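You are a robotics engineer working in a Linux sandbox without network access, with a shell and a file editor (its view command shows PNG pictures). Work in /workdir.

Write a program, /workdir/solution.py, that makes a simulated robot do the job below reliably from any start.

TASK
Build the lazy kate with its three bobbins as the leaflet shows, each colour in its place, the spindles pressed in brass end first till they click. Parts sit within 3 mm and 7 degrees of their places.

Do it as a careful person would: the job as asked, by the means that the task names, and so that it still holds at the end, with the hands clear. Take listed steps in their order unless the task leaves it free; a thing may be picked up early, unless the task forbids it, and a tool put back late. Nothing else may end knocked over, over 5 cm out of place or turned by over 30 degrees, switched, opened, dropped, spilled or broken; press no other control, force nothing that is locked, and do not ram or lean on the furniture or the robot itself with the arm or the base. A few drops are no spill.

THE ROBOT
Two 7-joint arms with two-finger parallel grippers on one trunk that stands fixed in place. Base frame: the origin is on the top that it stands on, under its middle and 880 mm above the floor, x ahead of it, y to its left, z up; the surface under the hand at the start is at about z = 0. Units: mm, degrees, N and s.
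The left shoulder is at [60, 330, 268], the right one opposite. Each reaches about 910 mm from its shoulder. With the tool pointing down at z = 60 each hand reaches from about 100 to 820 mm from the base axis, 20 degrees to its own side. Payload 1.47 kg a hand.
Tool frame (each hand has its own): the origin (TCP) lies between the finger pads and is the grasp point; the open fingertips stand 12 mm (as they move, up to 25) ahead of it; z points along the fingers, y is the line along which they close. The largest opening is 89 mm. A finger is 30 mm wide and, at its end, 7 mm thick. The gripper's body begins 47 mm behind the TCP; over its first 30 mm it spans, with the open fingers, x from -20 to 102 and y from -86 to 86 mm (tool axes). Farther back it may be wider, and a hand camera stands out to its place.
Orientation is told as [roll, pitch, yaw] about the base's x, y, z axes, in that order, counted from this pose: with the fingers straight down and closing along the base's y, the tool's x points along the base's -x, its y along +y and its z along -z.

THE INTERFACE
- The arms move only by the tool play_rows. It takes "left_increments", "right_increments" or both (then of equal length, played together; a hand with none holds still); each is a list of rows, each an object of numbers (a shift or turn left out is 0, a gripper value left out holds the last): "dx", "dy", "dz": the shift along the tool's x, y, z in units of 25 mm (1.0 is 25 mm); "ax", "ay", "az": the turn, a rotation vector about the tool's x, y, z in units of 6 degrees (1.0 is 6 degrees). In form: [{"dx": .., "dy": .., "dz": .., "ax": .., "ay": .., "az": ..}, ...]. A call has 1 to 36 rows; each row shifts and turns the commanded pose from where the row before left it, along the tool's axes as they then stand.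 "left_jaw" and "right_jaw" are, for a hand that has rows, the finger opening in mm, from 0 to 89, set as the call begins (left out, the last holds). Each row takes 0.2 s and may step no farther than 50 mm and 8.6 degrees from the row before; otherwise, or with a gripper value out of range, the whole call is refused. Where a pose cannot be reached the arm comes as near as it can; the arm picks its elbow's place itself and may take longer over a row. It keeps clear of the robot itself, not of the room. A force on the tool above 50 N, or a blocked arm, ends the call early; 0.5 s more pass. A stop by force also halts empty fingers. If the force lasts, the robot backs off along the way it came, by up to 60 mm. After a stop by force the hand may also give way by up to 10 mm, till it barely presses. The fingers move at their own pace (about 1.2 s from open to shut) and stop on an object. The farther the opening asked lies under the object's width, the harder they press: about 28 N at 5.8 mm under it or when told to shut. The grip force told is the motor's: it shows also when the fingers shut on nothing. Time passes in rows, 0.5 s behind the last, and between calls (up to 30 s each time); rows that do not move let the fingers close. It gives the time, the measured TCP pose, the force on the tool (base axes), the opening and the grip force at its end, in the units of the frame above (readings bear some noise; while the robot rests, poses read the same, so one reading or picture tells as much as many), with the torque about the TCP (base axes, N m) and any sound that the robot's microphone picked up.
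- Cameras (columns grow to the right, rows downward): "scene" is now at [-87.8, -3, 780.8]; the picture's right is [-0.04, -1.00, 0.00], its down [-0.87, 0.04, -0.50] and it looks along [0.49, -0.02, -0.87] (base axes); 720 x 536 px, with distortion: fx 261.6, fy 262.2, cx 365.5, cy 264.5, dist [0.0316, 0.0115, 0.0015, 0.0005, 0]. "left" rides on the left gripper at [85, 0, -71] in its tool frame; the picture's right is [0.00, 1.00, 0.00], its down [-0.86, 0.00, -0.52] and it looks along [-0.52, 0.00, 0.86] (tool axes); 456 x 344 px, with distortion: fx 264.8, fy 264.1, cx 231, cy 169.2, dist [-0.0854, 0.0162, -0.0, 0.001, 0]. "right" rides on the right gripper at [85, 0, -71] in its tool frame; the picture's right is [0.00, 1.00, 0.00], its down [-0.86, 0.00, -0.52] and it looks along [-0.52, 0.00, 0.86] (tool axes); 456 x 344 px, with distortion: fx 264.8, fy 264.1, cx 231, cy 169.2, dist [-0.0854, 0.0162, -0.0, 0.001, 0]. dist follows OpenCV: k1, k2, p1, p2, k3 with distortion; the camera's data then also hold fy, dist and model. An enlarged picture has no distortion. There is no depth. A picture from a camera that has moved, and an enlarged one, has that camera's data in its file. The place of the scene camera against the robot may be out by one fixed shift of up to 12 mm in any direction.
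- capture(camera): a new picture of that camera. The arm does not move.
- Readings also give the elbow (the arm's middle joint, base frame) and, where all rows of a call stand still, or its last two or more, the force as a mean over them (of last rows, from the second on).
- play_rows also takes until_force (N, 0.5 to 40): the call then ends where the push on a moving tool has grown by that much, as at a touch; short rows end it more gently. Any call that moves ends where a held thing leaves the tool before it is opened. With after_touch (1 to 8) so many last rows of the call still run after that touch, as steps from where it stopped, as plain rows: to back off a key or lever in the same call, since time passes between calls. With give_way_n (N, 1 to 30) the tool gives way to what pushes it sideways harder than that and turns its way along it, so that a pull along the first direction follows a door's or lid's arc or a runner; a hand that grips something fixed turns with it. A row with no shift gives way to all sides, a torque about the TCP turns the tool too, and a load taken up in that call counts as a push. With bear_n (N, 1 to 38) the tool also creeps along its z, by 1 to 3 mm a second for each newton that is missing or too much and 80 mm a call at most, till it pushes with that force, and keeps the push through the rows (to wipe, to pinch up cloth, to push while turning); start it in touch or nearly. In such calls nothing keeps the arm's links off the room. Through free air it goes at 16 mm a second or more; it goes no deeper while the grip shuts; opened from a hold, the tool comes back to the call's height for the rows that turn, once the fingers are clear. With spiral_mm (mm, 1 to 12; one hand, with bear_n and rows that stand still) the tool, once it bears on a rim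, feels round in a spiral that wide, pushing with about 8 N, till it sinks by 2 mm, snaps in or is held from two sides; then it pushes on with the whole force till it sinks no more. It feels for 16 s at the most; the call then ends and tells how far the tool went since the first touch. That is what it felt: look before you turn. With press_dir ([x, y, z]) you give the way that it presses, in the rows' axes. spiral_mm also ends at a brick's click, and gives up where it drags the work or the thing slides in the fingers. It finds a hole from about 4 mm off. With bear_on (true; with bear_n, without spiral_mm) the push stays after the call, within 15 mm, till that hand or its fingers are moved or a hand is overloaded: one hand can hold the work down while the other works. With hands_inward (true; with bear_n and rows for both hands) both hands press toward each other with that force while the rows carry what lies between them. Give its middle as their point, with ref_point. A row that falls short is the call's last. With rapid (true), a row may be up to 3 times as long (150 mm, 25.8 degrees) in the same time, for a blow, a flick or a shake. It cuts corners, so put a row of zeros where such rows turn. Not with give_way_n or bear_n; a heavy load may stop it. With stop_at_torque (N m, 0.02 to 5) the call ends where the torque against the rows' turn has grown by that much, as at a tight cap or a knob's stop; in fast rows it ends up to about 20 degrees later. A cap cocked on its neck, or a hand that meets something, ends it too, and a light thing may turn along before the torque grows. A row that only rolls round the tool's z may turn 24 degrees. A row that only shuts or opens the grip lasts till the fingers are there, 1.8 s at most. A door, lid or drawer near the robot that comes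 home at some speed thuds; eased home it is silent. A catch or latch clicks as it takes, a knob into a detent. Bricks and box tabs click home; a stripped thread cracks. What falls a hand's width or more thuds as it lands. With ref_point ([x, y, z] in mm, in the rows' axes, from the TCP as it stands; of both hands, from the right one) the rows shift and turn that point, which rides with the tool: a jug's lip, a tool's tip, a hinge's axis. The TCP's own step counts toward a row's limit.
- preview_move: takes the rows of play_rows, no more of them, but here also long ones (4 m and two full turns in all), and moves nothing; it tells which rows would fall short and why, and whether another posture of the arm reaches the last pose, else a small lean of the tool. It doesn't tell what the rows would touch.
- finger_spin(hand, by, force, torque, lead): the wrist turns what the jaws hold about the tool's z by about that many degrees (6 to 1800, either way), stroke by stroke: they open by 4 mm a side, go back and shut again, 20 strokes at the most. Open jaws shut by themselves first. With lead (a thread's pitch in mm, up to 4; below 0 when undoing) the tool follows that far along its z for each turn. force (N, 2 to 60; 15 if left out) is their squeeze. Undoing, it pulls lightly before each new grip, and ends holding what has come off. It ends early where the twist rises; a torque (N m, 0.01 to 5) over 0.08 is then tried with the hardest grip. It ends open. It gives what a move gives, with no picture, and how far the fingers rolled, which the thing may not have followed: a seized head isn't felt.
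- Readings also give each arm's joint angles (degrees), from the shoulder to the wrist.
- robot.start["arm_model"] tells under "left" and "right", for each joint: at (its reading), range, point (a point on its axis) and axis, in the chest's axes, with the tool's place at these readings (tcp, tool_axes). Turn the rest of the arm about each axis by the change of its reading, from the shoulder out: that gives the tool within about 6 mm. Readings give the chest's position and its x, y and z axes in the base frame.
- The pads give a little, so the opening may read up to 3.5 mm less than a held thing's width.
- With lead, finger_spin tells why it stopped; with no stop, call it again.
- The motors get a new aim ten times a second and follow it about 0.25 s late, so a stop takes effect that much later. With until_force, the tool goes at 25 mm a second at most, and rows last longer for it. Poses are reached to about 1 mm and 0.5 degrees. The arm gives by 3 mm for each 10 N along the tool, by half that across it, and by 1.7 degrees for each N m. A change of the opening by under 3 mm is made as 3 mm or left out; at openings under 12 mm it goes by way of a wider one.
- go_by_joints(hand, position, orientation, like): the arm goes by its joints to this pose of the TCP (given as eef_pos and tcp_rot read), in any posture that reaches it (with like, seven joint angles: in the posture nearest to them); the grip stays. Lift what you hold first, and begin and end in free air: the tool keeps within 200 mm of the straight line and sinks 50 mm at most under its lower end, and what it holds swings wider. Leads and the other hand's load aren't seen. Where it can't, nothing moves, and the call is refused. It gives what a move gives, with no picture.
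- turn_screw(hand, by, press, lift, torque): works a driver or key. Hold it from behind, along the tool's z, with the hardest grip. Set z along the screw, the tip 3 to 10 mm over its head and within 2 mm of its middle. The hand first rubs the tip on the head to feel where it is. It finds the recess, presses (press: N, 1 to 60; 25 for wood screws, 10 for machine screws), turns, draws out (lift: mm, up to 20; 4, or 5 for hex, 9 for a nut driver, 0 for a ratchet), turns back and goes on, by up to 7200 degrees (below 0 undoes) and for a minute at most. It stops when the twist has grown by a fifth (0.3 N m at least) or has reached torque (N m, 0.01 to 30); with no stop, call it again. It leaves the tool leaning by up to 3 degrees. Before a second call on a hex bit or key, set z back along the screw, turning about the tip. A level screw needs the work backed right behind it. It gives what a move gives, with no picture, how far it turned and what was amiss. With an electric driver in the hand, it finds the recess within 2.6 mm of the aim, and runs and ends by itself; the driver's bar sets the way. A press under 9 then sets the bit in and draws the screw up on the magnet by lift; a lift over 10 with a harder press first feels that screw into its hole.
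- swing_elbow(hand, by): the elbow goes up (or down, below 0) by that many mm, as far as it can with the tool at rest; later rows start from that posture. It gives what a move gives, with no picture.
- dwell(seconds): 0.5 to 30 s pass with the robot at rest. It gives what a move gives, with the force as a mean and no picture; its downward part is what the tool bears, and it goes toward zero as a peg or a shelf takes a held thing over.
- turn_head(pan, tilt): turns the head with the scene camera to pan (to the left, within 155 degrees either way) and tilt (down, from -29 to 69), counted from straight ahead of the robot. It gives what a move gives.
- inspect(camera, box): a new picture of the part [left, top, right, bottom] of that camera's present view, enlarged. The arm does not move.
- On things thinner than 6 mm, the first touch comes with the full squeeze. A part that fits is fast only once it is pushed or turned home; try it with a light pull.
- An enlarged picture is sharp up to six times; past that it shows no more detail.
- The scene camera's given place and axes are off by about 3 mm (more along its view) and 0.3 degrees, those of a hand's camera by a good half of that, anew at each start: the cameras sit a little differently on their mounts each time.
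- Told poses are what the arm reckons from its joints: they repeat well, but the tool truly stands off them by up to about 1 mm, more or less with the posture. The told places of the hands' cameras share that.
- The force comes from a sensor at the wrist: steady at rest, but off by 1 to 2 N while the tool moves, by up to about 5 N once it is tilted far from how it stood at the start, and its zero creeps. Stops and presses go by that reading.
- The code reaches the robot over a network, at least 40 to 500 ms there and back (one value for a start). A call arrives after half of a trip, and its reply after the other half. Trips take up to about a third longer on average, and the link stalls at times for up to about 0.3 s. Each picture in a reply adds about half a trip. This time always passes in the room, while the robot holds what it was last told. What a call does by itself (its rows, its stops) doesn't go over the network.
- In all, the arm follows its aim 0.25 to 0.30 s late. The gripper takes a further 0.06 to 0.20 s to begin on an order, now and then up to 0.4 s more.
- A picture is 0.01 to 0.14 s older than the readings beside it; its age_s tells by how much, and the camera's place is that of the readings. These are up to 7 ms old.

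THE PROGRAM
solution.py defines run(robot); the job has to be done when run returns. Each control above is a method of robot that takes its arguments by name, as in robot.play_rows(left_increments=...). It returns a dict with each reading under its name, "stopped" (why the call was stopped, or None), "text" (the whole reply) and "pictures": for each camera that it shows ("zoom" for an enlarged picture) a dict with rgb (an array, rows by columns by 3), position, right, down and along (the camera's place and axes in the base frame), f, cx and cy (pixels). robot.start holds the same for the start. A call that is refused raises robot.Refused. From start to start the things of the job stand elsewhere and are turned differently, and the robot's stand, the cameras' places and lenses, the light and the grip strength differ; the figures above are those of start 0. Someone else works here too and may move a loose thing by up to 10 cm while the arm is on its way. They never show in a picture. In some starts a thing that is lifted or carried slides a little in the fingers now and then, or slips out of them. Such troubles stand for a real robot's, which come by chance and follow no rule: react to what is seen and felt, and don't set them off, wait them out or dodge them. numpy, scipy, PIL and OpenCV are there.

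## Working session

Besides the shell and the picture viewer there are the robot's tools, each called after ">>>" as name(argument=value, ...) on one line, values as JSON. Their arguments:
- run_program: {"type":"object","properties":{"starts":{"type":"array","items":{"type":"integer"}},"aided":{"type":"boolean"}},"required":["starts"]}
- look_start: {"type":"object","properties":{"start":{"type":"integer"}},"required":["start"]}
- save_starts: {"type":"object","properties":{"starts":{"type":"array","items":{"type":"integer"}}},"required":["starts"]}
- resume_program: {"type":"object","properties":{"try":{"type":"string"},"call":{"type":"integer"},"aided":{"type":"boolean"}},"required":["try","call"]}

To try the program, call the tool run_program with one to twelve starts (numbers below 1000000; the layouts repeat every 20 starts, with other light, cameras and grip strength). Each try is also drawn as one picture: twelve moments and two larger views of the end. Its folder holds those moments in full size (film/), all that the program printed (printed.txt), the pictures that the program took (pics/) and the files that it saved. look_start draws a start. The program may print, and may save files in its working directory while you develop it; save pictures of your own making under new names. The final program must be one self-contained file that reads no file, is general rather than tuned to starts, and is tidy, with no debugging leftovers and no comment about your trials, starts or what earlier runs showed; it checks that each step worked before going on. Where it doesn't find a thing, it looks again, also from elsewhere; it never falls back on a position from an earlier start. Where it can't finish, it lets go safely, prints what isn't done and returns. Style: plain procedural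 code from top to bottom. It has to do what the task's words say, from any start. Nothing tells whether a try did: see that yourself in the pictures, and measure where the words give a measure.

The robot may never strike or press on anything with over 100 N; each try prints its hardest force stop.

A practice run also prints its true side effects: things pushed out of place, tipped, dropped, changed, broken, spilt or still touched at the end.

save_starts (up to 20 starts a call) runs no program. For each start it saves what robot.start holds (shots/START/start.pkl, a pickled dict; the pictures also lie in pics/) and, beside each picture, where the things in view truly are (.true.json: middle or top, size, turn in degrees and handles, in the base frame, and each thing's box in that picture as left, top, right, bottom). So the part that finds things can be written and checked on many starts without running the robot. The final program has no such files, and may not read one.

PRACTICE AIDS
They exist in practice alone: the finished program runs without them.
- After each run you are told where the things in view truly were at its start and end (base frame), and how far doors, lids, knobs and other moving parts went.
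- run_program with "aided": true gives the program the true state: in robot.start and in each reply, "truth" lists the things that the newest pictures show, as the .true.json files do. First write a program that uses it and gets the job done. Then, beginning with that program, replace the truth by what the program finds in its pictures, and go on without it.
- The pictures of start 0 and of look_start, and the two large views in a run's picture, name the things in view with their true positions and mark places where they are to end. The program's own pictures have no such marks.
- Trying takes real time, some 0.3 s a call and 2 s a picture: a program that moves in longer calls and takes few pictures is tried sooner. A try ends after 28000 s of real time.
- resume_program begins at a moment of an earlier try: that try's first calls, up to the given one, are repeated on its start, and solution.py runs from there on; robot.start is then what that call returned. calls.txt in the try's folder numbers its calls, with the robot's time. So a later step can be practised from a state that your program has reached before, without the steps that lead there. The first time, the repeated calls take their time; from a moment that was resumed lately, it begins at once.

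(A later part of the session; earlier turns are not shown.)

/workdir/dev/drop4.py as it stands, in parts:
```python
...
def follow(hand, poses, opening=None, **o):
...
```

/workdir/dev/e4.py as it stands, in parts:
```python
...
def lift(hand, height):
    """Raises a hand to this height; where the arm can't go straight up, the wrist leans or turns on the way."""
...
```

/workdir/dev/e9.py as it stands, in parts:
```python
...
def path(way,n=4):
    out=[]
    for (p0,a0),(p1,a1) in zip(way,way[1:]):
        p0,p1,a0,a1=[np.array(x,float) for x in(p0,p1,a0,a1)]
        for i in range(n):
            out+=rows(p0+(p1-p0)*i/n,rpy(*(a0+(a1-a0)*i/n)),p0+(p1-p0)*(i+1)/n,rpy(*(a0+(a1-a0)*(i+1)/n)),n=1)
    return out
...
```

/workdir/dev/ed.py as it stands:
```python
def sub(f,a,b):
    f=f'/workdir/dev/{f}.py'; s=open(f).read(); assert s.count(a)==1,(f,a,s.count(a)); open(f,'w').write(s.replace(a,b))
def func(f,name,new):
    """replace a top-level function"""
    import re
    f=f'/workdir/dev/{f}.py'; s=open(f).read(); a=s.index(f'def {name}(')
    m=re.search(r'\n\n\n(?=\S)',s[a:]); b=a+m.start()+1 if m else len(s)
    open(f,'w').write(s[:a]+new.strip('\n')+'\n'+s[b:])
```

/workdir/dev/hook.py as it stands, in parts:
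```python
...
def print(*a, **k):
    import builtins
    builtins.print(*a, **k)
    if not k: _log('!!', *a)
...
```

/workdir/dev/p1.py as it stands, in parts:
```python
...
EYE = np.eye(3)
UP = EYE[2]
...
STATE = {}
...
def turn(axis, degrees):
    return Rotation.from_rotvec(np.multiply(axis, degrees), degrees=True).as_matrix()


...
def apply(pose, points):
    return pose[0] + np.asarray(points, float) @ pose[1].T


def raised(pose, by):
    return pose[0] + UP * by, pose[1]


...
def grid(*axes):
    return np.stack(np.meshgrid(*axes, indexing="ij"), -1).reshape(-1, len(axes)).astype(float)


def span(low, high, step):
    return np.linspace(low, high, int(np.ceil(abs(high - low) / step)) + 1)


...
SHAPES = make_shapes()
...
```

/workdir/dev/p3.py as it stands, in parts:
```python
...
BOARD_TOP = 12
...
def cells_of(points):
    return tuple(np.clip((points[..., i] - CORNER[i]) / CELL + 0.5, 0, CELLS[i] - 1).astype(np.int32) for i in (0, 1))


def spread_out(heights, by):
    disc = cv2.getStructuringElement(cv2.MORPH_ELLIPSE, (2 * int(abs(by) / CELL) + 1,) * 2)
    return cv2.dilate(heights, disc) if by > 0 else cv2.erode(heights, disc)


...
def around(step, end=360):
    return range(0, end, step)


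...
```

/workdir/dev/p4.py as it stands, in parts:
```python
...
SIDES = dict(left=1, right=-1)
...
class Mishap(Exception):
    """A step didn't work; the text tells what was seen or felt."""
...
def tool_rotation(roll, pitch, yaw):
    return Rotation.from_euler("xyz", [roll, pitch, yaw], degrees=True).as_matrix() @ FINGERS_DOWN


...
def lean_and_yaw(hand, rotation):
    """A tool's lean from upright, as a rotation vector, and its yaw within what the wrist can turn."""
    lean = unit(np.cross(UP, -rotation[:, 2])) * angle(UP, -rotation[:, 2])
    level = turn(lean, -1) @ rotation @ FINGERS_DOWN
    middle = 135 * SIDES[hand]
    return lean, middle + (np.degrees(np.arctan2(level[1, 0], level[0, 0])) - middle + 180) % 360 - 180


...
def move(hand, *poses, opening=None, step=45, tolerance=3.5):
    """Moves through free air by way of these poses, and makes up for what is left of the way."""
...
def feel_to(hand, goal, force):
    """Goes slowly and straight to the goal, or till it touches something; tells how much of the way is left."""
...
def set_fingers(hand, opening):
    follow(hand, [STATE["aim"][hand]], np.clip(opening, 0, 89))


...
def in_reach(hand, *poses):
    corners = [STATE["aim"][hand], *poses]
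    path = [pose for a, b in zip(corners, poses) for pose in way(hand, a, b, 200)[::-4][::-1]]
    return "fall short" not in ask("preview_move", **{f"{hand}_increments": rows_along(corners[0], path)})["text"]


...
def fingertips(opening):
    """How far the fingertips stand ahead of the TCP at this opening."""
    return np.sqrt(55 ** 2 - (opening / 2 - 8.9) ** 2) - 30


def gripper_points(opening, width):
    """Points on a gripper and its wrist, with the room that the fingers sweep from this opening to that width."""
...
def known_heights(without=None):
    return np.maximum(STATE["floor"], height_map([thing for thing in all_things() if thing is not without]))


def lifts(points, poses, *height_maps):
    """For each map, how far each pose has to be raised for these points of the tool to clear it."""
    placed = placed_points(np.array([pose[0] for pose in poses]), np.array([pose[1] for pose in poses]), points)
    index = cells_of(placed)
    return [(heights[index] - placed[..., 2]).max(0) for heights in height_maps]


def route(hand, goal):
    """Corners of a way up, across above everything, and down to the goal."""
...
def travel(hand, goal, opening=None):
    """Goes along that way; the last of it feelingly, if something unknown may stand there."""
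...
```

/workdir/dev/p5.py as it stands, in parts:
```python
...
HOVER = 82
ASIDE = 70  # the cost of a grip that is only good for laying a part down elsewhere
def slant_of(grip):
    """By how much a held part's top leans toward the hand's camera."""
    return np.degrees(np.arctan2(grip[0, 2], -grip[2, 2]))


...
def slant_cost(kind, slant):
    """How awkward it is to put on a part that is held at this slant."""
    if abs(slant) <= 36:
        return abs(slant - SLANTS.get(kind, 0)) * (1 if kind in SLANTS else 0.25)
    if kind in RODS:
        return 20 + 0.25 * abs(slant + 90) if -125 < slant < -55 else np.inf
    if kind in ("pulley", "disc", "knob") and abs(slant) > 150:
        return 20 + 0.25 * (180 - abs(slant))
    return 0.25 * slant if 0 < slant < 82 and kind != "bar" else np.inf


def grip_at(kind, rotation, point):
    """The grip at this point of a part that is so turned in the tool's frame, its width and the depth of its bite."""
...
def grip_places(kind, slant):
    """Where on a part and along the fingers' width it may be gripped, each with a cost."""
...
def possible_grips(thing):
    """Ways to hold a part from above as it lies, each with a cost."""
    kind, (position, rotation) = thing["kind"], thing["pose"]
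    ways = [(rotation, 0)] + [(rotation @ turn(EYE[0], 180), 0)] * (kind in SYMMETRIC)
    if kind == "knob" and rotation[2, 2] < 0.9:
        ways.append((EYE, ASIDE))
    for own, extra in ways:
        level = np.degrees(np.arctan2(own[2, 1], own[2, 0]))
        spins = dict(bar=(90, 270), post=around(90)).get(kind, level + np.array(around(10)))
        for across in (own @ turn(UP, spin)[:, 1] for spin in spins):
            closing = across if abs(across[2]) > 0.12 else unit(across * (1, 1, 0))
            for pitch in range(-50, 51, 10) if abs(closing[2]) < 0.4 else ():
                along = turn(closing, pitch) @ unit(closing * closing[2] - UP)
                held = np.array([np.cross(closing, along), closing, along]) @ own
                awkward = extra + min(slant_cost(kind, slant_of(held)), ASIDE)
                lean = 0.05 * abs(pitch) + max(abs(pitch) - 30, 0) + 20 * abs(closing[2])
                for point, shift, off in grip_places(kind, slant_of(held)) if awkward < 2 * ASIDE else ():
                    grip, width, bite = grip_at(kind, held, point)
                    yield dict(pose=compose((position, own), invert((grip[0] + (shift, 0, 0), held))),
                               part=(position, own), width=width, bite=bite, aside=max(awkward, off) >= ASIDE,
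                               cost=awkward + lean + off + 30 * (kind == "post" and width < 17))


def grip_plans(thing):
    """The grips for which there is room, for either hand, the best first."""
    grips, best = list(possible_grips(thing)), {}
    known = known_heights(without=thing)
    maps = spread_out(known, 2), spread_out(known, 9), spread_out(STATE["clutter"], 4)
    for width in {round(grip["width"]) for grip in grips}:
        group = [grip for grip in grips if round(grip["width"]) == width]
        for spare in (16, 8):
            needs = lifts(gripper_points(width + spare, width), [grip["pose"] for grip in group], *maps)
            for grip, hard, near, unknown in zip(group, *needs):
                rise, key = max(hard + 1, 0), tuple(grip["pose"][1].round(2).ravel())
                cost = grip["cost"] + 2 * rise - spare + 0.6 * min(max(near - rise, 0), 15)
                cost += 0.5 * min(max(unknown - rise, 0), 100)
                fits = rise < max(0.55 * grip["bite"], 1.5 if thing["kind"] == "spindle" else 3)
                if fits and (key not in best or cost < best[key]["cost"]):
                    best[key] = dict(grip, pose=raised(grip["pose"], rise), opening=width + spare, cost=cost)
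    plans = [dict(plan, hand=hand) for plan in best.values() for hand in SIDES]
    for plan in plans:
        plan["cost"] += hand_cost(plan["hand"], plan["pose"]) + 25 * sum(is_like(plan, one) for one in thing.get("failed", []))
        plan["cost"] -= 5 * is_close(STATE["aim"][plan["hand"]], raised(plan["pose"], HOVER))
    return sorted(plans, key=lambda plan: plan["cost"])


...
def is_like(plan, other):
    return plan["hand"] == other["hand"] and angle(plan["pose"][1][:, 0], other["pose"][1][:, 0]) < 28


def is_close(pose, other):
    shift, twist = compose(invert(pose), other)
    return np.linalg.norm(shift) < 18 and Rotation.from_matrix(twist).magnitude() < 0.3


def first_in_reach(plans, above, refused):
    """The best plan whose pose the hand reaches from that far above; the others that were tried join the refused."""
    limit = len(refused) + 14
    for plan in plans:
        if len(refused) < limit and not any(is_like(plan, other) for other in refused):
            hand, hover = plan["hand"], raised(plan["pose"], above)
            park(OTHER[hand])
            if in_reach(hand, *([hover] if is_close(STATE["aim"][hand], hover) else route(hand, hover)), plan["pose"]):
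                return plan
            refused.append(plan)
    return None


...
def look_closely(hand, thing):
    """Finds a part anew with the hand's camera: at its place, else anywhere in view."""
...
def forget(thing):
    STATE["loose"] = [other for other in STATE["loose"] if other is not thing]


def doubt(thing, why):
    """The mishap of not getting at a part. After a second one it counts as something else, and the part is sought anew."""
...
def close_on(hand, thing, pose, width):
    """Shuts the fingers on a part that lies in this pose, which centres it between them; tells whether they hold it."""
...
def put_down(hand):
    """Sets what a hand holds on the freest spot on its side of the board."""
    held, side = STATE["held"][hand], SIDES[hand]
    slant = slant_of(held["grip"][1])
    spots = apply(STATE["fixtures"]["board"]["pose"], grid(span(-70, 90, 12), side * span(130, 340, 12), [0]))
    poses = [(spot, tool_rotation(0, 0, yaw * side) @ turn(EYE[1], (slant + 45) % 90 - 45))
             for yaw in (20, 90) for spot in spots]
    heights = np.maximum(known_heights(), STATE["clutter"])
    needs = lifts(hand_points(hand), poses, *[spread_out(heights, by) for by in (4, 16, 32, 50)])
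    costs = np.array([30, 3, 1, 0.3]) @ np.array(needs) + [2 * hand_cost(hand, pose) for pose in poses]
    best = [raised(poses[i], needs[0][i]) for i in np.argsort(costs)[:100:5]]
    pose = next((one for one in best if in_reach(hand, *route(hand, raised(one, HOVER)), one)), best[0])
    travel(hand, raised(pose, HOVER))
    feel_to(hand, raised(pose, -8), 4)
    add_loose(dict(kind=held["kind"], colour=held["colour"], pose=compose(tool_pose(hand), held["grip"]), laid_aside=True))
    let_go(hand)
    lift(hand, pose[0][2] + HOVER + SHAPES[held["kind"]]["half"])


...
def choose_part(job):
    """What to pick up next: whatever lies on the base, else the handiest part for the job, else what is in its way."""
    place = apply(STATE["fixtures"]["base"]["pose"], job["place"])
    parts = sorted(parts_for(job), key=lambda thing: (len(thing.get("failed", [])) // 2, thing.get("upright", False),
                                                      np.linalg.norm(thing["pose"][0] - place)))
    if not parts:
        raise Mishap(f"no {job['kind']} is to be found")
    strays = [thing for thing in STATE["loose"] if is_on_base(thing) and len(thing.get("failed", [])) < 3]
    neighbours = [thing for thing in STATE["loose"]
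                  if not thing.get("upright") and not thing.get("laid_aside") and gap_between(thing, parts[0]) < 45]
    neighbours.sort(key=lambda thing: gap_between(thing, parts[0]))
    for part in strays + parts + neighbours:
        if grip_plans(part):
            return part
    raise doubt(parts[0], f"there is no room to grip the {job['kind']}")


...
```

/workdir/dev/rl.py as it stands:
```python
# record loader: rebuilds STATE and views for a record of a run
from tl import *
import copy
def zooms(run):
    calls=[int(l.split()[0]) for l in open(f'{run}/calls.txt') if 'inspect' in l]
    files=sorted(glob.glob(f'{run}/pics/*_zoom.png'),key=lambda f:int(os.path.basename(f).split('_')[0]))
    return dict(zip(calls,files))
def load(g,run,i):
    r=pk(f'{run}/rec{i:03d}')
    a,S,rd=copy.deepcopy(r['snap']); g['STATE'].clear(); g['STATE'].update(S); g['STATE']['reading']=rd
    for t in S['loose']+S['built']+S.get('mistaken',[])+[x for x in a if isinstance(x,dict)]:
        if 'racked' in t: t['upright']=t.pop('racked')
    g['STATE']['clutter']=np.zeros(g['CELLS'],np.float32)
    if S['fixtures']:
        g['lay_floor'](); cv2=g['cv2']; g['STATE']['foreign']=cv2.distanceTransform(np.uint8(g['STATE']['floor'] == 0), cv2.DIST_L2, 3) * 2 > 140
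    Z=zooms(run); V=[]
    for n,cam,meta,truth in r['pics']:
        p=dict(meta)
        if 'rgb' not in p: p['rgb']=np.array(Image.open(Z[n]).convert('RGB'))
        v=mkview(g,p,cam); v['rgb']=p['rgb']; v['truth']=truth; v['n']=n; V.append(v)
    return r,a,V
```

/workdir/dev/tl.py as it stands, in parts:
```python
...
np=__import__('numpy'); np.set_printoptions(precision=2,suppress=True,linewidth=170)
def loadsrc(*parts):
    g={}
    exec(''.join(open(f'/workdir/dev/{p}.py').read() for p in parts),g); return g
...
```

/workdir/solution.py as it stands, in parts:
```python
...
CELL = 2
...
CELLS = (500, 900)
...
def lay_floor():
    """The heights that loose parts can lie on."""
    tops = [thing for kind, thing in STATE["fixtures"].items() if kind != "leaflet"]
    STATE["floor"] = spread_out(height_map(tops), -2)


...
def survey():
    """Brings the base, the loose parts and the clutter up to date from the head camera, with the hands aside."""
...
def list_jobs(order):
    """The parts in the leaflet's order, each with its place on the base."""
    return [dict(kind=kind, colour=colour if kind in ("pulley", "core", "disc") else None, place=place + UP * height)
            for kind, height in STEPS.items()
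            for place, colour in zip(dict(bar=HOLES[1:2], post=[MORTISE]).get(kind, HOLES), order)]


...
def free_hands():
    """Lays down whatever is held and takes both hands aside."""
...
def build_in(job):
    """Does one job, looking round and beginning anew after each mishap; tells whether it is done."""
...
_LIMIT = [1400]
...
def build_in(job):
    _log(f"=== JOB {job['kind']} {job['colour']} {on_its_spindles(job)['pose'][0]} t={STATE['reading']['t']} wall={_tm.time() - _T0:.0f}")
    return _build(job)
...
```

View /workdir/m1.png

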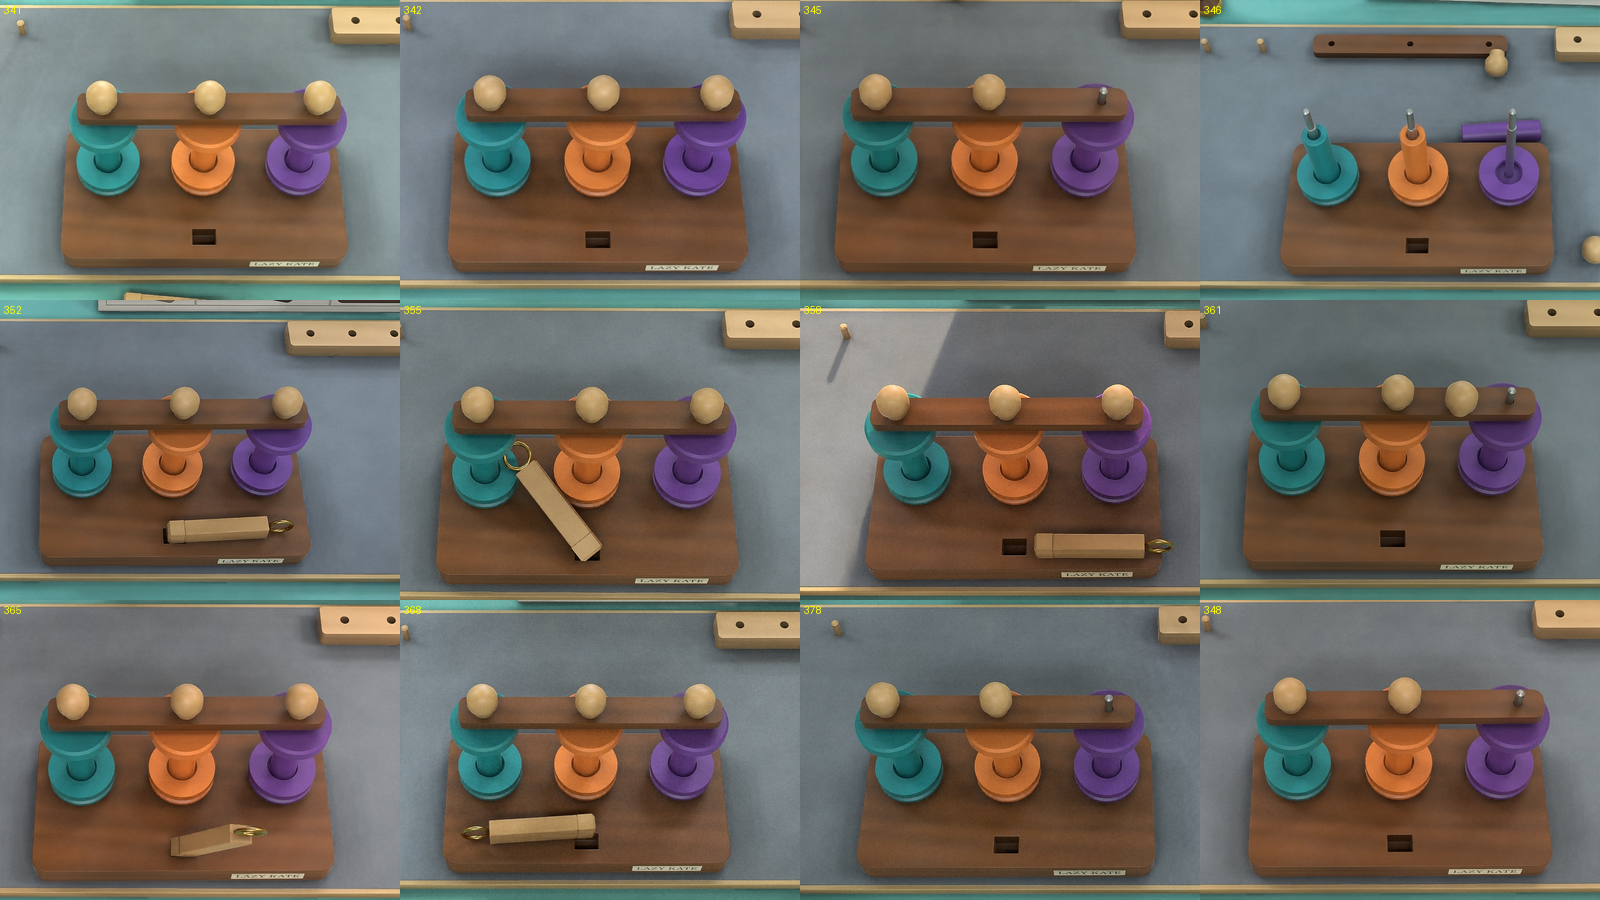

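```bash
cd /workdir/dev; cat u25.py; cd ../runs; for f in $(grep -l "hand_over" 0*/log.txt); do grep -B12 "^hand_over" $f | grep "^check_grip" | sed 's/.*: //' | cut -d' ' -f1 | paste -sd' ' | tr '\n' ' '; grep "^hand_over" $f | sed 's/.*: //' | paste -sd' '; done | grep knob; for s in 346 352 358 368 355 341 365; do echo == $s; grep -E "^(survey|look_closely|!!|   #[0-9]+ preview)" 030_start$s/log.txt | tail -n +1 | awk '/isn.t in its place/{n=NR} {a[NR]=$0} END{for(i=n+1;i<=n+5;i++)print a[i]}' | sed 's/base \[.*missing//' | cut -c1-220; done
```

```text
from rl import *
g=loadsrc('p1','p2','p3','p4','p5'); globals().update(g)
run=glob.glob('/workdir/runs/027*257')[0]
r,a,V=load(g,run,86)
t=[t for t in STATE['loose'] if t['kind']=='bar'][0]
for pos,yaw in [(None,0),((325,-35,17),0),((335,-35,17),5),((360,0,17),-20),((165,-35,17),0),((150,-35,17),10),((210,-35,43),0),((215,-35,43),8),((340,60,17),30),((265,100,17),90),((265,-180,17),90)]:
    if pos: t['pose']=np.array(pos,float),turn(UP,yaw)
    t0=time.time(); P=grip_plans(t)
    print(t['pose'][0].round(),yaw,len(P),round(time.time()-t0,1))
    for p in P[:2]: print('    ',p['hand'],p['pose'][0].round(),lean_and_yaw(p['hand'],p['pose'][1])[0].round(),round(lean_and_yaw(p['hand'],p['pose'][1])[1]),'cost',round(p['cost']),'aside',p['aside'],'at',apply(invert(p['part']),p['pose'][0]).round())
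knob knob raised raised
knob knob knob knob knob knob knob knob knob knob raised raised raised raised raised raised raised raised raised raised
== 346
survey[53] #287 (2.8s):  [] odd knob  [408.2  -7.6  23.9] tilt 90.0 q=0.64 | err [-0.8  0.4  0.9] true tilt 89; core purple [328.4 -11.8  22.9] tilt 90.0 q=0.44 | err [1.4 0.2 0.9] true tilt 90
!! there is no room to grip the core
survey[54] #290 (0.9s):  [] odd knob  [408.2  -7.6  23.9] tilt 90.0 q=0.64 | err [-0.8  0.4  0.9] true tilt 89; core purple [328.4 -11.8  22.9] tilt 90.0 q=0.44 | err [1.4 0.2 0.9] true tilt 90
!! there is no room to grip the core
survey[55] #293 (0.9s):  [('core', 'purple')] odd knob  [408.2  -7.6  23.9] tilt 90.0 q=0.64 | err [-0.8  0.4  0.9] true tilt 89
== 352
survey[122] #686 (6.9s):  [] odd post  [ 204.1 -135.2   53.3] tilt 85.0 q=0.43
!! there is no room to grip the post
survey[123] #689 (1.0s):  [] odd post  [ 204.1 -135.2   53.3] tilt 85.0 q=0.43
!! there is no room to grip the post
survey[124] #692 (7.0s):  [('post', None)] odd 
== 358
survey[104] #606 (2.8s):  [] odd post  [198.4 -10.6  50.8] tilt 90.0 q=0.48
!! there is no room to grip the post
survey[105] #609 (1.1s):  [] odd post  [198.4 -10.6  50.8] tilt 90.0 q=0.48
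!! there is no room to grip the post
survey[106] #612 (4.6s):  [('post', None)] odd 
== 368
survey[91] #500 (3.0s):  [] odd post  [207.9  17.8  50.8] tilt 90.0 q=0.48
!! there is no room to grip the post
survey[92] #503 (0.9s):  [] odd post  [207.9  17.8  50.8] tilt 90.0 q=0.48
!! there is no room to grip the post
survey[93] #506 (5.1s):  [('post', None)] odd 
== 355
survey[95] #524 (3.7s):  [] odd post  [248.2   0.6  52.9] tilt 100.9 q=0.40
!! there is no room to grip the post
survey[96] #527 (1.0s):  [] odd post  [248.2   0.6  52.9] tilt 100.9 q=0.40
!! there is no room to grip the post
survey[97] #530 (2.6s):  [('post', None)] odd 
== 341
survey[118] #685 (3.0s):  [] odd post  [144.5 -21.   10.5] tilt 96.7 q=0.58
look_closely[119] #690 (1.5s): post  [145.3 -23.4   7. ] tilt 90.0 q=0.49
!! no hand finds room at the post and reaches it
survey[120] #695 (1.1s):  [] odd post  [145.3 -23.4   7. ] tilt 90.0 q=0.49
!! there is no room to grip the post
== 365
survey[92] #501 (5.4s):  [] odd post  [ 186.8 -389.    19. ] tilt 90.0 q=0.36
   #505 preview right hand would fall short: row 4, 5, 6 (row 4: the arm would meet the robot's body; short by 15.0 mm and 7.0 degrees; no clear posture reaches the last pose from here)
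   #506 preview left hand would fall short: row 9, 10, 11 (row 9: the arm is stretched; short by 55.0 mm and 30.0 degrees; no clear posture reaches the last pose from here; it does with the tool turned by [-21.0, 21.
   #507 preview right hand would fall short: row 9, 10, 11 (row 9: the arm would meet the robot's body; short by 8.0 mm and 13.0 degrees; no clear posture reaches the last pose from here)
   #508 preview left hand would fall short: row 3, 4, 5 (row 3: the arm would meet the other arm; short by 54.0 mm and 8.0 degrees; no clear posture reaches the last pose from here; it does with the tool turned by [-
```

```bash
cd /workdir/runs; awk '/the knob isn.t in its place/{f=1} f' 030_start341/log.txt | grep -E "^(look_closely|first_in_reach|!!)| g p=|n=1 p" | cut -c1-150 | head -42; echo; awk '/the knob isn.t in its place/{f=1} f' 030_start358/log.txt | grep -E "^(look_closely|first_in_reach|!!)| g p=|n=1 p" | cut -c1-150 | head -10
```

```text
!! the knob isn't in its place
first_in_reach[92] #492 (0.0s): right [ 209.3 -182.4   37.9] lean,yaw [ 0. -0.  0.] -90 cost 4.4 open 40 rise None
look_closely[92] #494 (1.2s): knob  [ 210.4 -175.2   27.1] tilt 16.4 q=0.49 | err [ 1.4 -0.2  4.1] true tilt 89
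first_in_reach[93] #498 (0.0s): right [ 210.9 -182.7   39.5] lean,yaw [-0. -0.  0.] -87 cost 2.6 open 40 rise None
   #501 t=806.2 r n=1 p=[ 209.3 -183.5  121.3] r=[-0.3, -0.1, -86.4] F=[-1.1, 1.5, -0.6] w=40.0 
   #502 t=810.8 r n=20 g p=[ 209.3 -184.1   39.2] r=[-0.4, -0.1, -86.4] F=[-1.3, 1.6, -0.4] w=40.0 
   #503 t=812.0 r n=1 p=[ 209.3 -184.2   39.1] r=[-0.4, -0.1, -86.4] F=[-1.1, 1.5, -0.5] w=28.8 
   #504 t=813.3 r n=1 p=[ 209.3 -184.2   39.1] r=[-0.4, -0.1, -86.4] F=[-1.2, 1.6, -0.5] w=40.4 
!! the fingers didn't get the knob
first_in_reach[94] #510 (0.0s): right [ 210.9 -182.7   39.5] lean,yaw [-0. -0.  0.] -267 cost 16.3 open 40 rise None
look_closely[94] #512 (0.2s): knob  [ 209.9 -174.7   23.9] tilt 90.0 q=0.63 | err [0.9 0.3 0.9] true tilt 89
first_in_reach[95] #513 (0.0s): right [ 209.9 -182.7   37.9] lean,yaw [ 0. -0.  0.] -270 cost 71.3 open 40 rise None
   #515 t=832.0 r n=1 p=[ 208.8 -183.5  119.4] r=[0.0, -0.1, 90.2] F=[-1.2, 1.8, -0.2] w=40.4 
   #516 t=836.9 r n=20 g p=[ 208.7 -183.3   36.6] r=[0.0, -0.1, 90.3] F=[-1.3, 1.7, -0.3] w=40.4 
   #517 t=838.2 r n=1 p=[ 208.9 -183.2   37.1] r=[0.0, -0.2, 90.2] F=[-0.6, 1.9, 1.3] w=28.8 
   #518 t=839.4 r n=1 p=[ 208.7 -183.5   36.8] r=[0.0, -0.2, 90.2] F=[-1.1, 1.6, -0.5] w=39.6 
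!! the fingers didn't get the knob
first_in_reach[96] #524 (0.0s): left [ 209.9 -182.7   37.9] lean,yaw [ 0. -0.  0.] 90 cost 88.5 open 40 rise None
look_closely[96] #526 (0.2s): knob  [ 210.2 -174.1   23.9] tilt 90.0 q=0.60 | err [ 0.2 -0.1  0.9] true tilt 89
first_in_reach[97] #527 (0.0s): left [ 210.2 -182.1   37.9] lean,yaw [ 0. -0.  0.] 90 cost 77.7 open 40 rise None
   #529 t=859.6 l n=1 p=[ 208.9 -183.   118.5] r=[0.2, 0.1, 89.8] F=[-0.5, 0.8, 0.6] w=39.6 
   #530 t=864.3 l n=20 g p=[ 209.2 -182.3   36.9] r=[0.2, 0.1, 89.8] F=[-0.4, 0.7, 0.7] w=39.6 
   #531 t=865.9 l n=1 p=[ 209.3 -182.6   37.3] r=[0.1, 0.1, 89.8] F=[-0.2, 0.5, 2.2] w=28.8 
   #532 t=867.1 l n=1 p=[ 209.3 -182.2   36.5] r=[0.1, 0.0, 89.8] F=[-1.0, 0.7, 1.1] w=39.2 
!! the fingers didn't get the knob
first_in_reach[98] #538 (0.0s): left [ 210.2 -182.1   37.9] lean,yaw [ 0. -0.  0.] 270 cost 96.6 open 40 rise None
look_closely[98] #541 (0.7s): knob  [ 210.7 -172.4   23.9] tilt 90.0 q=0.44 | err [0.7 2.6 0.9] true tilt 89
first_in_reach[99] #543 (0.0s): left [ 210.7 -180.4   41. ] lean,yaw [ 0. -0.  0.] 270 cost 88.2 open 40 rise None
   #545 t=888.8 l n=1 p=[ 210.4 -181.2  123.9] r=[0.1, 0.0, -90.1] F=[-0.7, 0.8, 0.7] w=39.6 
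   #546 t=893.5 l n=20 g p=[ 210.7 -180.5   40.9] r=[0.1, 0.1, -90.2] F=[-0.5, 0.8, 0.9] w=39.2 
   #547 t=894.9 l n=1 p=[ 210.8 -180.5   40.9] r=[0.1, 0.1, -90.1] F=[-0.7, 0.7, 1.2] w=28.8 
   #548 t=896.1 l n=1 p=[ 210.8 -180.5   40.9] r=[0.1, 0.1, -90.1] F=[-0.3, 0.8, 0.9] w=39.6 
!! the fingers didn't get the knob
first_in_reach[100] #554 (0.0s): right [ 210.7 -180.4   41. ] lean,yaw [ 0. -0.  0.] -90 cost 108.7 open 40 rise None
look_closely[100] #556 (1.0s): knob  [ 211.4 -174.2   23.9] tilt 86.2 q=0.46 | err [0.4 0.8 0.9] true tilt 89
first_in_reach[101] #560 (0.0s): right [ 211.4 -182.2   41. ] lean,yaw [ 0. -0.  0.] -270 cost 110.9 open 40 rise None
   #563 t=922.3 r n=1 p=[ 210.5 -182.8  123.9] r=[0.2, 0.2, 90.1] F=[-0.6, 1.7, -0.6] w=39.6 
   #564 t=927.4 r n=20 g p=[ 210.4 -182.2   41.2] r=[0.2, 0.2, 90.2] F=[-0.9, 1.8, -0.3] w=39.6 
   #565 t=928.8 r n=1 p=[ 210.3 -182.2   41.2] r=[0.2, 0.2, 90.2] F=[-0.9, 1.8, -0.3] w=28.8 
   #566 t=930.1 r n=1 p=[ 210.3 -182.3   41.1] r=[0.2, 0.2, 90.2] F=[-1.0, 1.7, -0.6] w=40.4 
!! the fingers didn't get the knob
first_in_reach[102] #572 (0.0s): left [ 211.4 -182.2   41. ] lean,yaw [ 0. -0.  0.] 90 cost 119.6 open 40 rise None

!! the knob isn't in its place
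first_in_reach[93] #531 (0.0s): left [217.1 -86.3  37.9] lean,yaw [ 0. -0.  0.] 90 cost 70.2 open 40 rise None
look_closely[93] #533 (0.4s): knob  [216.6 -87.9  23.9] tilt 90.0 q=0.56 | err [-0.4  0.1  0.9] true tilt 89
first_in_reach[94] #534 (0.0s): left [216.6 -87.9  37.9] lean,yaw [ 0. -0.  0.] 90 cost 59.4 open 40 rise None
   #536 t=873.7 l n=1 p=[216.6 -87.2 118.5] r=[0.2, -0.2, 90.1] F=[0.6, 0.7, 0.2] w=40.3 
   #537 t=878.4 l n=20 g p=[216.1 -87.6  36.4] r=[0.2, -0.2, 90.1] F=[0.6, 1.0, 0.0] w=40.3 
   #538 t=879.9 l n=1 p=[216.4 -87.9  36.9] r=[0.1, -0.1, 90.1] F=[1.1, 1.0, 2.1] w=28.8 
   #539 t=880.9 l n=1 p=[216.5 -86.8  36.6] r=[0.1, -0.1, 90.1] F=[0.5, 1.4, -0.1] w=40.3 
!! the fingers didn't get the knob
first_in_reach[95] #545 (0.0s): right [216.6 -87.9  37.9] lean,yaw [ 0. -0.  0.] -80 cost 72.3 open 40 rise None
```

```bash
cd /workdir/dev; cat > e11.py <<'E'
from ed import *
sub('p5','''    if kind in ("pulley", "disc", "knob") and abs(slant) > 150:''','''    if kind in ("pulley", "disc") and abs(slant) > 150:''')
sub('p5','''        ways.append((EYE, ASIDE))''','''        ways.append((EYE, ASIDE + 30))''')
sub('p5','''                awkward = extra + min(slant_cost(kind, slant_of(held)), ASIDE)
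''','''                slant = slant_of(held)
                awkward = extra + min(slant_cost(kind, slant), ASIDE + 0.2 * abs(slant - 60))
''')
sub('p5','''grip_places(kind, slant_of(held)) if awkward < 2 * ASIDE else ():
                    grip, width, bite = grip_at(kind, held, point)
''','''grip_places(kind, slant) if awkward < 2 * ASIDE else ():
                    grip, width, bite = grip_at(kind, held, point)
                    width = np.ptp(SHAPES[kind]["skin"] @ rotation.T @ closing) if extra else width
''')
sub('p5','''    plans = [dict(plan, hand=hand) for plan in best.values() for hand in SIDES]
    for plan in plans:''','''    return for_either_hand(thing, best.values())


def push_plans(thing):
    """Ways to push a part into free room with the shut fingers, for either hand, the best first."""
    skin, known = apply(thing["pose"], SHAPES[thing["kind"]]["skin"][::3]), known_heights(without=thing)
    maps = spread_out(known, 2), spread_out(known, 9), spread_out(STATE["clutter"], 4)
    crowd, points, plans = spread_out(np.maximum(known, STATE["clutter"]), 40), gripper_points(0, 0), []
    for heading in around(15):
        along, across, _ = turn(UP, heading).T
        steps = span(0, 210, 15)[:, None] * along
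        under = cells_of(skin + steps[:, None])
        blocked = (known[under] > skin[:, 2] + 3).mean(1)
        costs = abs(crowd[under] - BOARD_TOP).mean(1) + np.arange(len(steps))
        count = costs[np.cumsum(blocked > blocked[0] + 0.02) == 0].argmin() + 2
        met = skin[abs((skin - skin.mean(0)) @ across) < 12]
        rear = met[met @ along < (met @ along).min() + 15]
        tip = np.r_[(skin.mean(0) + along * (((rear - skin.mean(0)) @ along).min() - 22))[:2], skin[:, 2].min() + 3]
        for yaw, pitch in grid(around(90), range(-30, 31, 15)) if count > 3 else ():
            rotation = tool_rotation(0, pitch, heading + yaw)
            poses = [(tip + step - fingertips(0) * rotation[:, 2], rotation) for step in steps[:count] + 8 * along]
            hard, near, unknown = (need.max() for need in lifts(points, poses, *maps))
            rise = max(hard + 2, 0)
            if tip[2] + rise < rear[:, 2].max() - 6:
                plans.append(dict(pose=raised((tip - fingertips(0) * rotation[:, 2], rotation), rise), opening=0,
                                  push=[raised(poses[-1], rise)],
                                  cost=costs[count - 2] + rise + 0.1 * abs(pitch) + 8 * (yaw % 180 == 0)
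                                  + 0.5 * np.clip(max(near, unknown) - rise, 0, 100)))
    return for_either_hand(thing, plans)


def for_either_hand(thing, plans):
    """The plans for both hands by their cost; those count against them that are like one that has failed."""
    plans = [dict(plan, hand=hand) for plan in plans for hand in SIDES]
    for plan in plans:''')
sub('p5','''            if in_reach(hand, *([hover] if is_close(STATE["aim"][hand], hover) else route(hand, hover)), plan["pose"]):
''','''            corners = [hover] if is_close(STATE["aim"][hand], hover) else route(hand, hover)
            if in_reach(hand, *corners, plan["pose"], *plan.get("push", [])):
''')
func('p5','take','''def approach(thing):
    """Brings a hand over a part and measures it; gives a plan to grip it or, if none has room, to push it."""
    thing.update(refused=[], measured=False)
    for looks in range(5):
        plan = (first_in_reach(grip_plans(thing), HOVER, thing["refused"])
                or first_in_reach(push_plans(thing), HOVER, thing["refused"]))
        if not plan:
            raise doubt(thing, f"no hand finds room at the {thing['kind']} and reaches it")
        hand, hover = plan["hand"], raised(plan["pose"], HOVER)
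        if looks and is_close(STATE["aim"][hand], hover):
            return plan
        try:
            travel(hand, hover, plan["opening"])
            if thing["measured"]:
                return plan
            look_closely(hand, thing)
        except Mishap:
            thing.setdefault("failed", []).append(plan)
            raise
    raise Mishap(f"the {thing['kind']} is seen differently from each side")


def take(thing):
    """Picks a loose part up; gives the hand that holds it."""
    plan = approach(thing)
    hand, hover = plan["hand"], raised(plan["pose"], HOVER)
    move(hand, hover, opening=plan["opening"], tolerance=2.5)
    down = feel_to(hand, plan["pose"], 5) < (12 if thing["kind"] == "spindle" else 4)
    if STATE["reading"]["stopped"]:
        follow(hand, [raised(STATE["aim"][hand], 0.7)])
    if down and "push" in plan:
        feel_to(hand, raised(plan["push"][0], STATE["aim"][hand][0][2] - plan["pose"][0][2]), 4)
    held = down and "push" not in plan and close_on(hand, thing, plan["part"], plan["width"])
    if not held:
        thing.setdefault("failed", []).append(plan)
        set_fingers(hand, plan["opening"])
    else:
        forget(thing)
    lift(hand, hover[0][2])
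    if "push" in plan:
        raise Mishap(f"the {thing['kind']} has to be pushed to where there is room to grip it")
    if not held:
        raise Mishap(f"the fingers didn't get the {thing['kind']}")
    if plan["aside"]:
        raise Mishap(f"the {thing['kind']} has to be laid down for a better grip")
    return hand
''')
sub('p5','''    for part in strays + parts + neighbours:
        if grip_plans(part):
            return part
    raise doubt(parts[0], f"there is no room to grip the {job['kind']}")''','''    return next((part for part in strays + parts + neighbours if grip_plans(part)), parts[0])''')
E
python3 e11.py; cat > u29.py <<'E'
# grip and push plans at the state after a record: u29.py 'run:idx:kind'
from rl import *
g=loadsrc('p1','p2','p3','p4','p5'); globals().update(g)
for arg in sys.argv[1:]:
    run,i,kind=arg.split(':'); run=glob.glob('/workdir/runs/'+run)[0]
    r,a,V=load(g,run,int(i))
    t=[t for t in r['after'][2] if t['kind']==kind][-1]; STATE['loose']=r['after'][2]
    for f in (grip_plans,push_plans):
        t0=time.time(); P=f(t); print(run[-3:],kind,t['pose'][0].round(),f.__name__,len(P),round(time.time()-t0,1)); shown=[]
        for p in P:
            if len(shown)<3 and not any(is_like(p,q) for q in shown):
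                shown.append(p); l,y=lean_and_yaw(p['hand'],p['pose'][1])
                print('    ',p['hand'],p['pose'][0].round(),l[:2].round(),round(y),'cost',round(p['cost']),*( ['to',p['push'][0][0].round()] if 'push' in p else [p['aside'],round(slant_of(p['pose'][1].T@p['part'][1])),round(p['width'],1)]))
E
python3 u29.py '030*346:53:core' '030*352:122:post' '030*358:104:post' '030*368:91:post' '030*355:95:post' '030*341:119:post' '030*378:88:knob' '030*345:90:knob' '030*348:89:knob' '030*341:94:knob'
```

```text
346 core [328. -12.  23.] grip_plans 0 0.3
346 core [328. -12.  23.] push_plans 14 0.2
     left [335.  50.  41.] [ 0. 15.] 180 cost 41 to [335. -78.  41.]
     right [335.  50.  41.] [ 0. 15.] -180 cost 44 to [335. -78.  41.]
     left [340.  50.  45.] [ 0. 30.] 0 cost 55 to [340. -78.  45.]
352 post [ 204. -135.   53.] grip_plans 0 0.0
352 post [ 204. -135.   53.] push_plans 30 0.3
     right [198. -54.  67.] [ -0. -15.] 0 cost 22 to [ 198. -257.   67.]
     left [198. -54.  67.] [ -0. -15.] 0 cost 25 to [ 198. -257.   67.]
     left [ 222. -112.   69.] [ 15. -26.] 30 cost 122 to [ 125. -169.   69.]
358 post [198. -11.  51.] grip_plans 0 0.0
358 post [198. -11.  51.] push_plans 42 0.3
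     left [192.  70.  67.] [ -0. -15.] 0 cost 21 to [ 192. -103.   67.]
     right [192.  70.  67.] [ -0. -15.] 0 cost 25 to [ 192. -103.   67.]
     left [217.  12.  69.] [ 15. -26.] 30 cost 32 to [132. -37.  69.]
368 post [208.  18.  51.] grip_plans 0 0.0
368 post [208.  18.  51.] push_plans 16 0.2
     right [203. -63.  67.] [ -0. -15.] 0 cost 23 to [203. 140.  67.]
     left [203. -63.  67.] [ -0. -15.] 0 cost 26 to [203. 140.  67.]
355 post [248.   1.  53.] grip_plans 0 0.0
355 post [248.   1.  53.] push_plans 0 0.2
341 post [145. -23.   7.] grip_plans 0 0.0
341 post [145. -23.   7.] push_plans 18 0.2
     left [146.  58.  27.] [ 0. -0.] 0 cost 23 to [ 146. -160.   27.]
     right [146.  58.  27.] [ 0. -0.] 0 cost 24 to [ 146. -160.   27.]
     right [146.  58.  27.] [ 0. -0.] -90 cost 29 to [ 146. -160.   27.]
378 knob [324.  88.  24.] grip_plans 0 0.3
378 knob [324.  88.  24.] push_plans 4 0.2
     left [337.  54.  43.] [ 0. 30.] 180 cost 29 to [337. 242.  43.]
     right [337.  54.  43.] [ 0. 30.] -180 cost 40 to [337. 242.  43.]
345 knob [475. -11.  19.] grip_plans 0 0.2
345 knob [475. -11.  19.] push_plans 6 0.1
     left [463. -45.  43.] [ -0. -30.] 0 cost 33 to [463.  68.  43.]
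     right [463. -45.  43.] [ -0. -30.] 0 cost 35 to [463.  68.  43.]
     left [463. -45.  43.] [ -0. -30.] 180 cost 39 to [463.  68.  43.]
348 knob [ 309. -324.   26.] grip_plans 766 0.4
     right [ 308. -323.   38.] [-0. -0.] -21 cost 67 True 144 24.4
     right [ 309. -324.   38.] [ 0. -0.] -50 cost 80 True 0 25.3
     right [ 309. -324.   38.] [ 0. -0.] -80 cost 85 True 0 27.5
348 knob [ 309. -324.   26.] push_plans 0 0.1
341 knob [ 210. -175.   24.] grip_plans 8 0.3
     right [ 210. -183.   38.] [ 0. -0.] -270 cost 101 True 0 29.5
     left [ 210. -183.   38.] [ 0. -0.] 90 cost 118 True 0 29.5
     left [ 210. -183.   38.] [ 0. -0.] 270 cost 126 True 0 29.5
341 knob [ 210. -175.   24.] push_plans 0 0.2
```

```bash
cd /workdir/dev; python3 - <<'E'
from ed import *
sub('p5','''    slant = slant_of(held["grip"][1])
    spots =''','''    slant = slant_of(held["grip"][1])
    lean = min(slant - 90, 60) if held["kind"] == "knob" and slant > 135 else (slant + 45) % 90 - 45
    spots =''')
sub('p5','''    poses = [(spot, tool_rotation(0, 0, yaw * side) @ turn(EYE[1], (slant + 45) % 90 - 45))
             for yaw in (20, 90) for spot in spots]''','''    poses = [(spot, tool_rotation(0, 0, yaw * side) @ turn(EYE[1], lean)) for yaw in (20, 90) for spot in spots]''')
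E
cat > /tmp/d.py <<'E'
import sys; sys.path.insert(0,'/workdir/dev')
from rl import *
g=loadsrc('p1','p2','p3','p4','p5'); globals().update(g)
run=glob.glob('/workdir/runs/030*341')[0]; r,a,V=load(g,run,119)
t=[t for t in r['after'][2] if t['kind']=='post'][-1]; STATE['loose']=r['after'][2]
print(t['pose']); G=list(possible_grips(t)); print(len(G))
k=spread_out(known_heights(without=t),2)
for p in G[:400:25]:
    pts=gripper_points(p['width']+8,p['width']); P=apply(p['pose'],pts); need=k[cells_of(P)]-P[:,2]; i=need.argmax()
    print(p['pose'][0].round(),round(p['width']),round(p['bite']),need.max().round(1),pts[i].round(),P[i].round())
E
python3 /tmp/d.py
```

```text
(array([145.25, -23.38,   7.  ]), array([[ 0.  ,  1.  , -0.08],
       [-0.  , -0.08, -1.  ],
       [-1.  ,  0.  ,  0.  ]]))
138
[149.  24.   7.] 20 25 51.0 [102.  16. -50.] [174. 127. -39.]
[146. -18.  21.] 20 10 14.1 [15. 24. 20.] [170. -13.  -2.]
[148.   7.  22.] 20 9 16.2 [-15.  23.  22.] [170.  -1.  -4.]
[149.  17.  20.] 20 10 21.2 [ 15. -21.  25.] [170.  15.  -9.]
[145. -23.  26.] 20 6 8.2 [-15. -23.  22.] [169. -10.   4.]
[149.  22.  18.] 20 10 24.9 [-15. -29.  -6.] [179.  35.  13.]
```

```bash
cd /workdir/dev; python3 - <<'E'
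from ed import *
func('p5','push_plans','''def push_plans(thing):
    """Ways to push a part into free room with the shut fingers, for either hand, the best first."""
    skin, known = apply(thing["pose"], SHAPES[thing["kind"]]["skin"][::3]), known_heights(without=thing)
    maps = spread_out(known, 2), spread_out(known, 9), spread_out(STATE["clutter"], 4)
    close, wide = (spread_out(np.maximum(known, STATE["clutter"]), by) - STATE["floor"] for by in (22, 70))
    middle, points, plans = skin.mean(0), gripper_points(0, 0), []
    for heading in around(15):
        along, across, _ = turn(UP, heading).T
        steps = span(0, 240, 15)[:, None] * along
        under = cells_of(skin + steps[:, None])
        blocked = (known[under] > skin[:, 2] + 3).mean(1)
        crowding = close[under].max(1) + 0.5 * wide[under].mean(1) + np.arange(len(steps))
        end = crowding[np.cumsum(blocked > blocked[0] + 0.02) == 0].argmin()
        met = skin[abs((skin - middle) @ across) < 12]
        rear = met[met @ along < (met @ along).min() + 15]
        tip = np.r_[(middle + along * (((rear - middle) @ along).min() - 22))[:2], skin[:, 2].min() + 3]
        for yaw, pitch in grid(around(90), range(-30, 31, 15)) if end else ():
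            rotation = tool_rotation(0, pitch, heading + yaw)
            poses = [(tip + step - fingertips(0) * rotation[:, 2], rotation) for step in steps[:end + 2]]
            hard, near, unknown = (need.max() for need in lifts(points, poses, *maps))
            rise = max(hard + 2, 0)
            cost = crowding[end] + rise + 0.1 * abs(pitch) + 8 * (yaw % 180 == 0) + 0.5 * np.clip(max(near, unknown) - rise, 0, 99)
            if tip[2] + rise < rear[:, 2].max() - 6:
                plans.append(dict(pose=raised(poses[0], rise), push=[raised(poses[-1], rise)], opening=0, cost=cost))
    return for_either_hand(thing, plans)
''')
E
python3 u29.py '030*346:53:core' '030*352:122:post' '030*358:104:post' '030*368:91:post' '030*355:95:post' '030*341:119:post' '030*378:88:knob' '030*345:90:knob'  '030*341:94:knob' | grep -v grip_plans
```

```text
346 core [328. -12.  23.] push_plans 18 0.3
     left [335.  50.  41.] [ 0. 15.] 180 cost 69 to [335. -70.  41.]
     right [335.  50.  41.] [ 0. 15.] -180 cost 72 to [335. -70.  41.]
     left [340.  50.  45.] [ 0. 30.] 0 cost 83 to [340. -70.  45.]
352 post [ 204. -135.   53.] push_plans 24 0.3
     right [198. -54.  67.] [ -0. -15.] 0 cost 24 to [ 198. -279.   67.]
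     left [198. -54.  67.] [ -0. -15.] 0 cost 27 to [ 198. -279.   67.]
358 post [198. -11.  51.] push_plans 62 0.4
     left [192.  70.  67.] [ -0. -15.] 0 cost 23 to [ 192. -125.   67.]
     right [192.  70.  67.] [ -0. -15.] 0 cost 27 to [ 192. -125.   67.]
     left [186.  70.  69.] [ -0. -30.] 180 cost 45 to [ 186. -125.   69.]
368 post [208.  18.  51.] push_plans 8 0.3
     right [203. -63.  67.] [ -0. -15.] 0 cost 25 to [203. 162.  67.]
     left [203. -63.  67.] [ -0. -15.] 0 cost 28 to [203. 162.  67.]
355 post [248.   1.  53.] push_plans 0 0.3
341 post [145. -23.   7.] push_plans 18 0.3
     left [146.  58.  27.] [ 0. -0.] 0 cost 42 to [ 146. -182.   27.]
     right [146.  58.  27.] [ 0. -0.] 0 cost 44 to [ 146. -182.   27.]
     right [146.  58.  27.] [ 0. -0.] -90 cost 49 to [ 146. -182.   27.]
378 knob [324.  88.  24.] push_plans 4 0.3
     left [337.  54.  43.] [ 0. 30.] 180 cost 31 to [337. 264.  43.]
     right [337.  54.  43.] [ 0. 30.] -180 cost 42 to [337. 264.  43.]
345 knob [475. -11.  19.] push_plans 6 0.1
     left [463. -45.  43.] [ -0. -30.] 0 cost 85 to [463.  60.  43.]
     right [463. -45.  43.] [ -0. -30.] 0 cost 87 to [463.  60.  43.]
     left [463. -45.  43.] [ -0. -30.] 180 cost 90 to [463.  60.  43.]
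     right [ 210. -183.   38.] [ 0. -0.] -270 cost 101 True 0 29.5
     left [ 210. -183.   38.] [ 0. -0.] 90 cost 118 True 0 29.5
     left [ 210. -183.   38.] [ 0. -0.] 270 cost 126 True 0 29.5
341 knob [ 210. -175.   24.] push_plans 0 0.3
```

```bash
cd /workdir/dev; cat > mkres.py <<'E'
# builds solution.py that resumes at survey records: mkres.py 'run:idx' ...
import sys,glob,pickle,os
T={}
for arg in sys.argv[1:]:
    run,i=arg.split(':'); run=glob.glob('/workdir/runs/'+run)[0]; f=f'{run}/rec{int(i):03d}.pkl'
    r=pickle.load(open(f,'rb')); T[r['snap'][2]['t']]=f; print(os.path.basename(run),r['name'],'call',r['n'],'t',r['snap'][2]['t'])
src=''.join(open(f'/workdir/dev/{p}.py').read() for p in 'p1 p2 p3 p4 p5 hook'.split())
src+=f'''

_T = {T!r}
def _run(robot):
    r = _pk.load(open(_T[min(_T, key=lambda t: abs(t - robot.start['t']))], 'rb')); a, S, rd = r['snap']
    STATE.update(S, robot=robot, reading=robot.start if 'left_eef_pos' in robot.start else rd, clutter=np.zeros(CELLS, np.float32))
    lay_floor(); _N[0] = r['n']; _LIMIT[0] = rd['t'] + 500
    STATE["foreign"] = cv2.distanceTransform(np.uint8(STATE["floor"] == 0), cv2.DIST_L2, 3) * CELL > 140
    jobs = list_jobs([c for k, c in STATE['parts'] if k == 'pulley'])[len(STATE['built']):]
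    survey()
    done = all(build_in(job) for job in jobs[:1])
    free_hands(); print('done' if done else 'NOT DONE')
'''
open('/workdir/solution.py','w').write(src)
E
cd ../runs; grep -E "^survey|didn't get the knob from" 030_start348/log.txt | cut -c1-40 | tail -24 | head -5; grep -E "^survey" 030_start378/log.txt | cut -c1-40 | head -6; cd ../dev; python3 mkres.py '030*346:53' '030*352:122' '030*368:91' '030*341:118' '030*345:89'  '030*358:104'
```

```text
survey[1] #26 (16.9s): base [245.4 -34.1
survey[63] #331 (1.2s): base [245.4 -34.
survey[69] #367 (1.6s): base [245.4 -34.
survey[86] #465 (1.7s): base [245.4 -34.
survey[88] #483 (0.9s): base [245.4 -34.
survey[1] #24 (16.5s): base [245.5  64.9
survey[42] #243 (1.7s): base [245.5  64.
survey[68] #366 (1.7s): base [245.5  64.
survey[83] #447 (1.7s): base [245.5  64.
survey[89] #478 (0.9s): base [245.5  64.
survey[90] #481 (1.7s): base [245.5  64.
030_start346 survey call 287 t 510.1
030_start352 survey call 686 t 1150.2
030_start368 survey call 500 t 916.3
030_start341 survey call 685 t 1154.6
030_start345 survey call 476 t 791.2
030_start358 survey call 606 t 988.9
```

```bash
cd /workdir/dev; python3 mkres.py '030*346:53' '030*352:122' '030*368:91' '030*341:118' '030*345:89'  '030*358:104' '030*348:88' '030*378:83' | tail -2; cd ..; python3 -c "import solution"; rm -f log.txt
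```

```text
030_start348 survey call 483 t 765.4
030_start378 survey call 447 t 718.4
```

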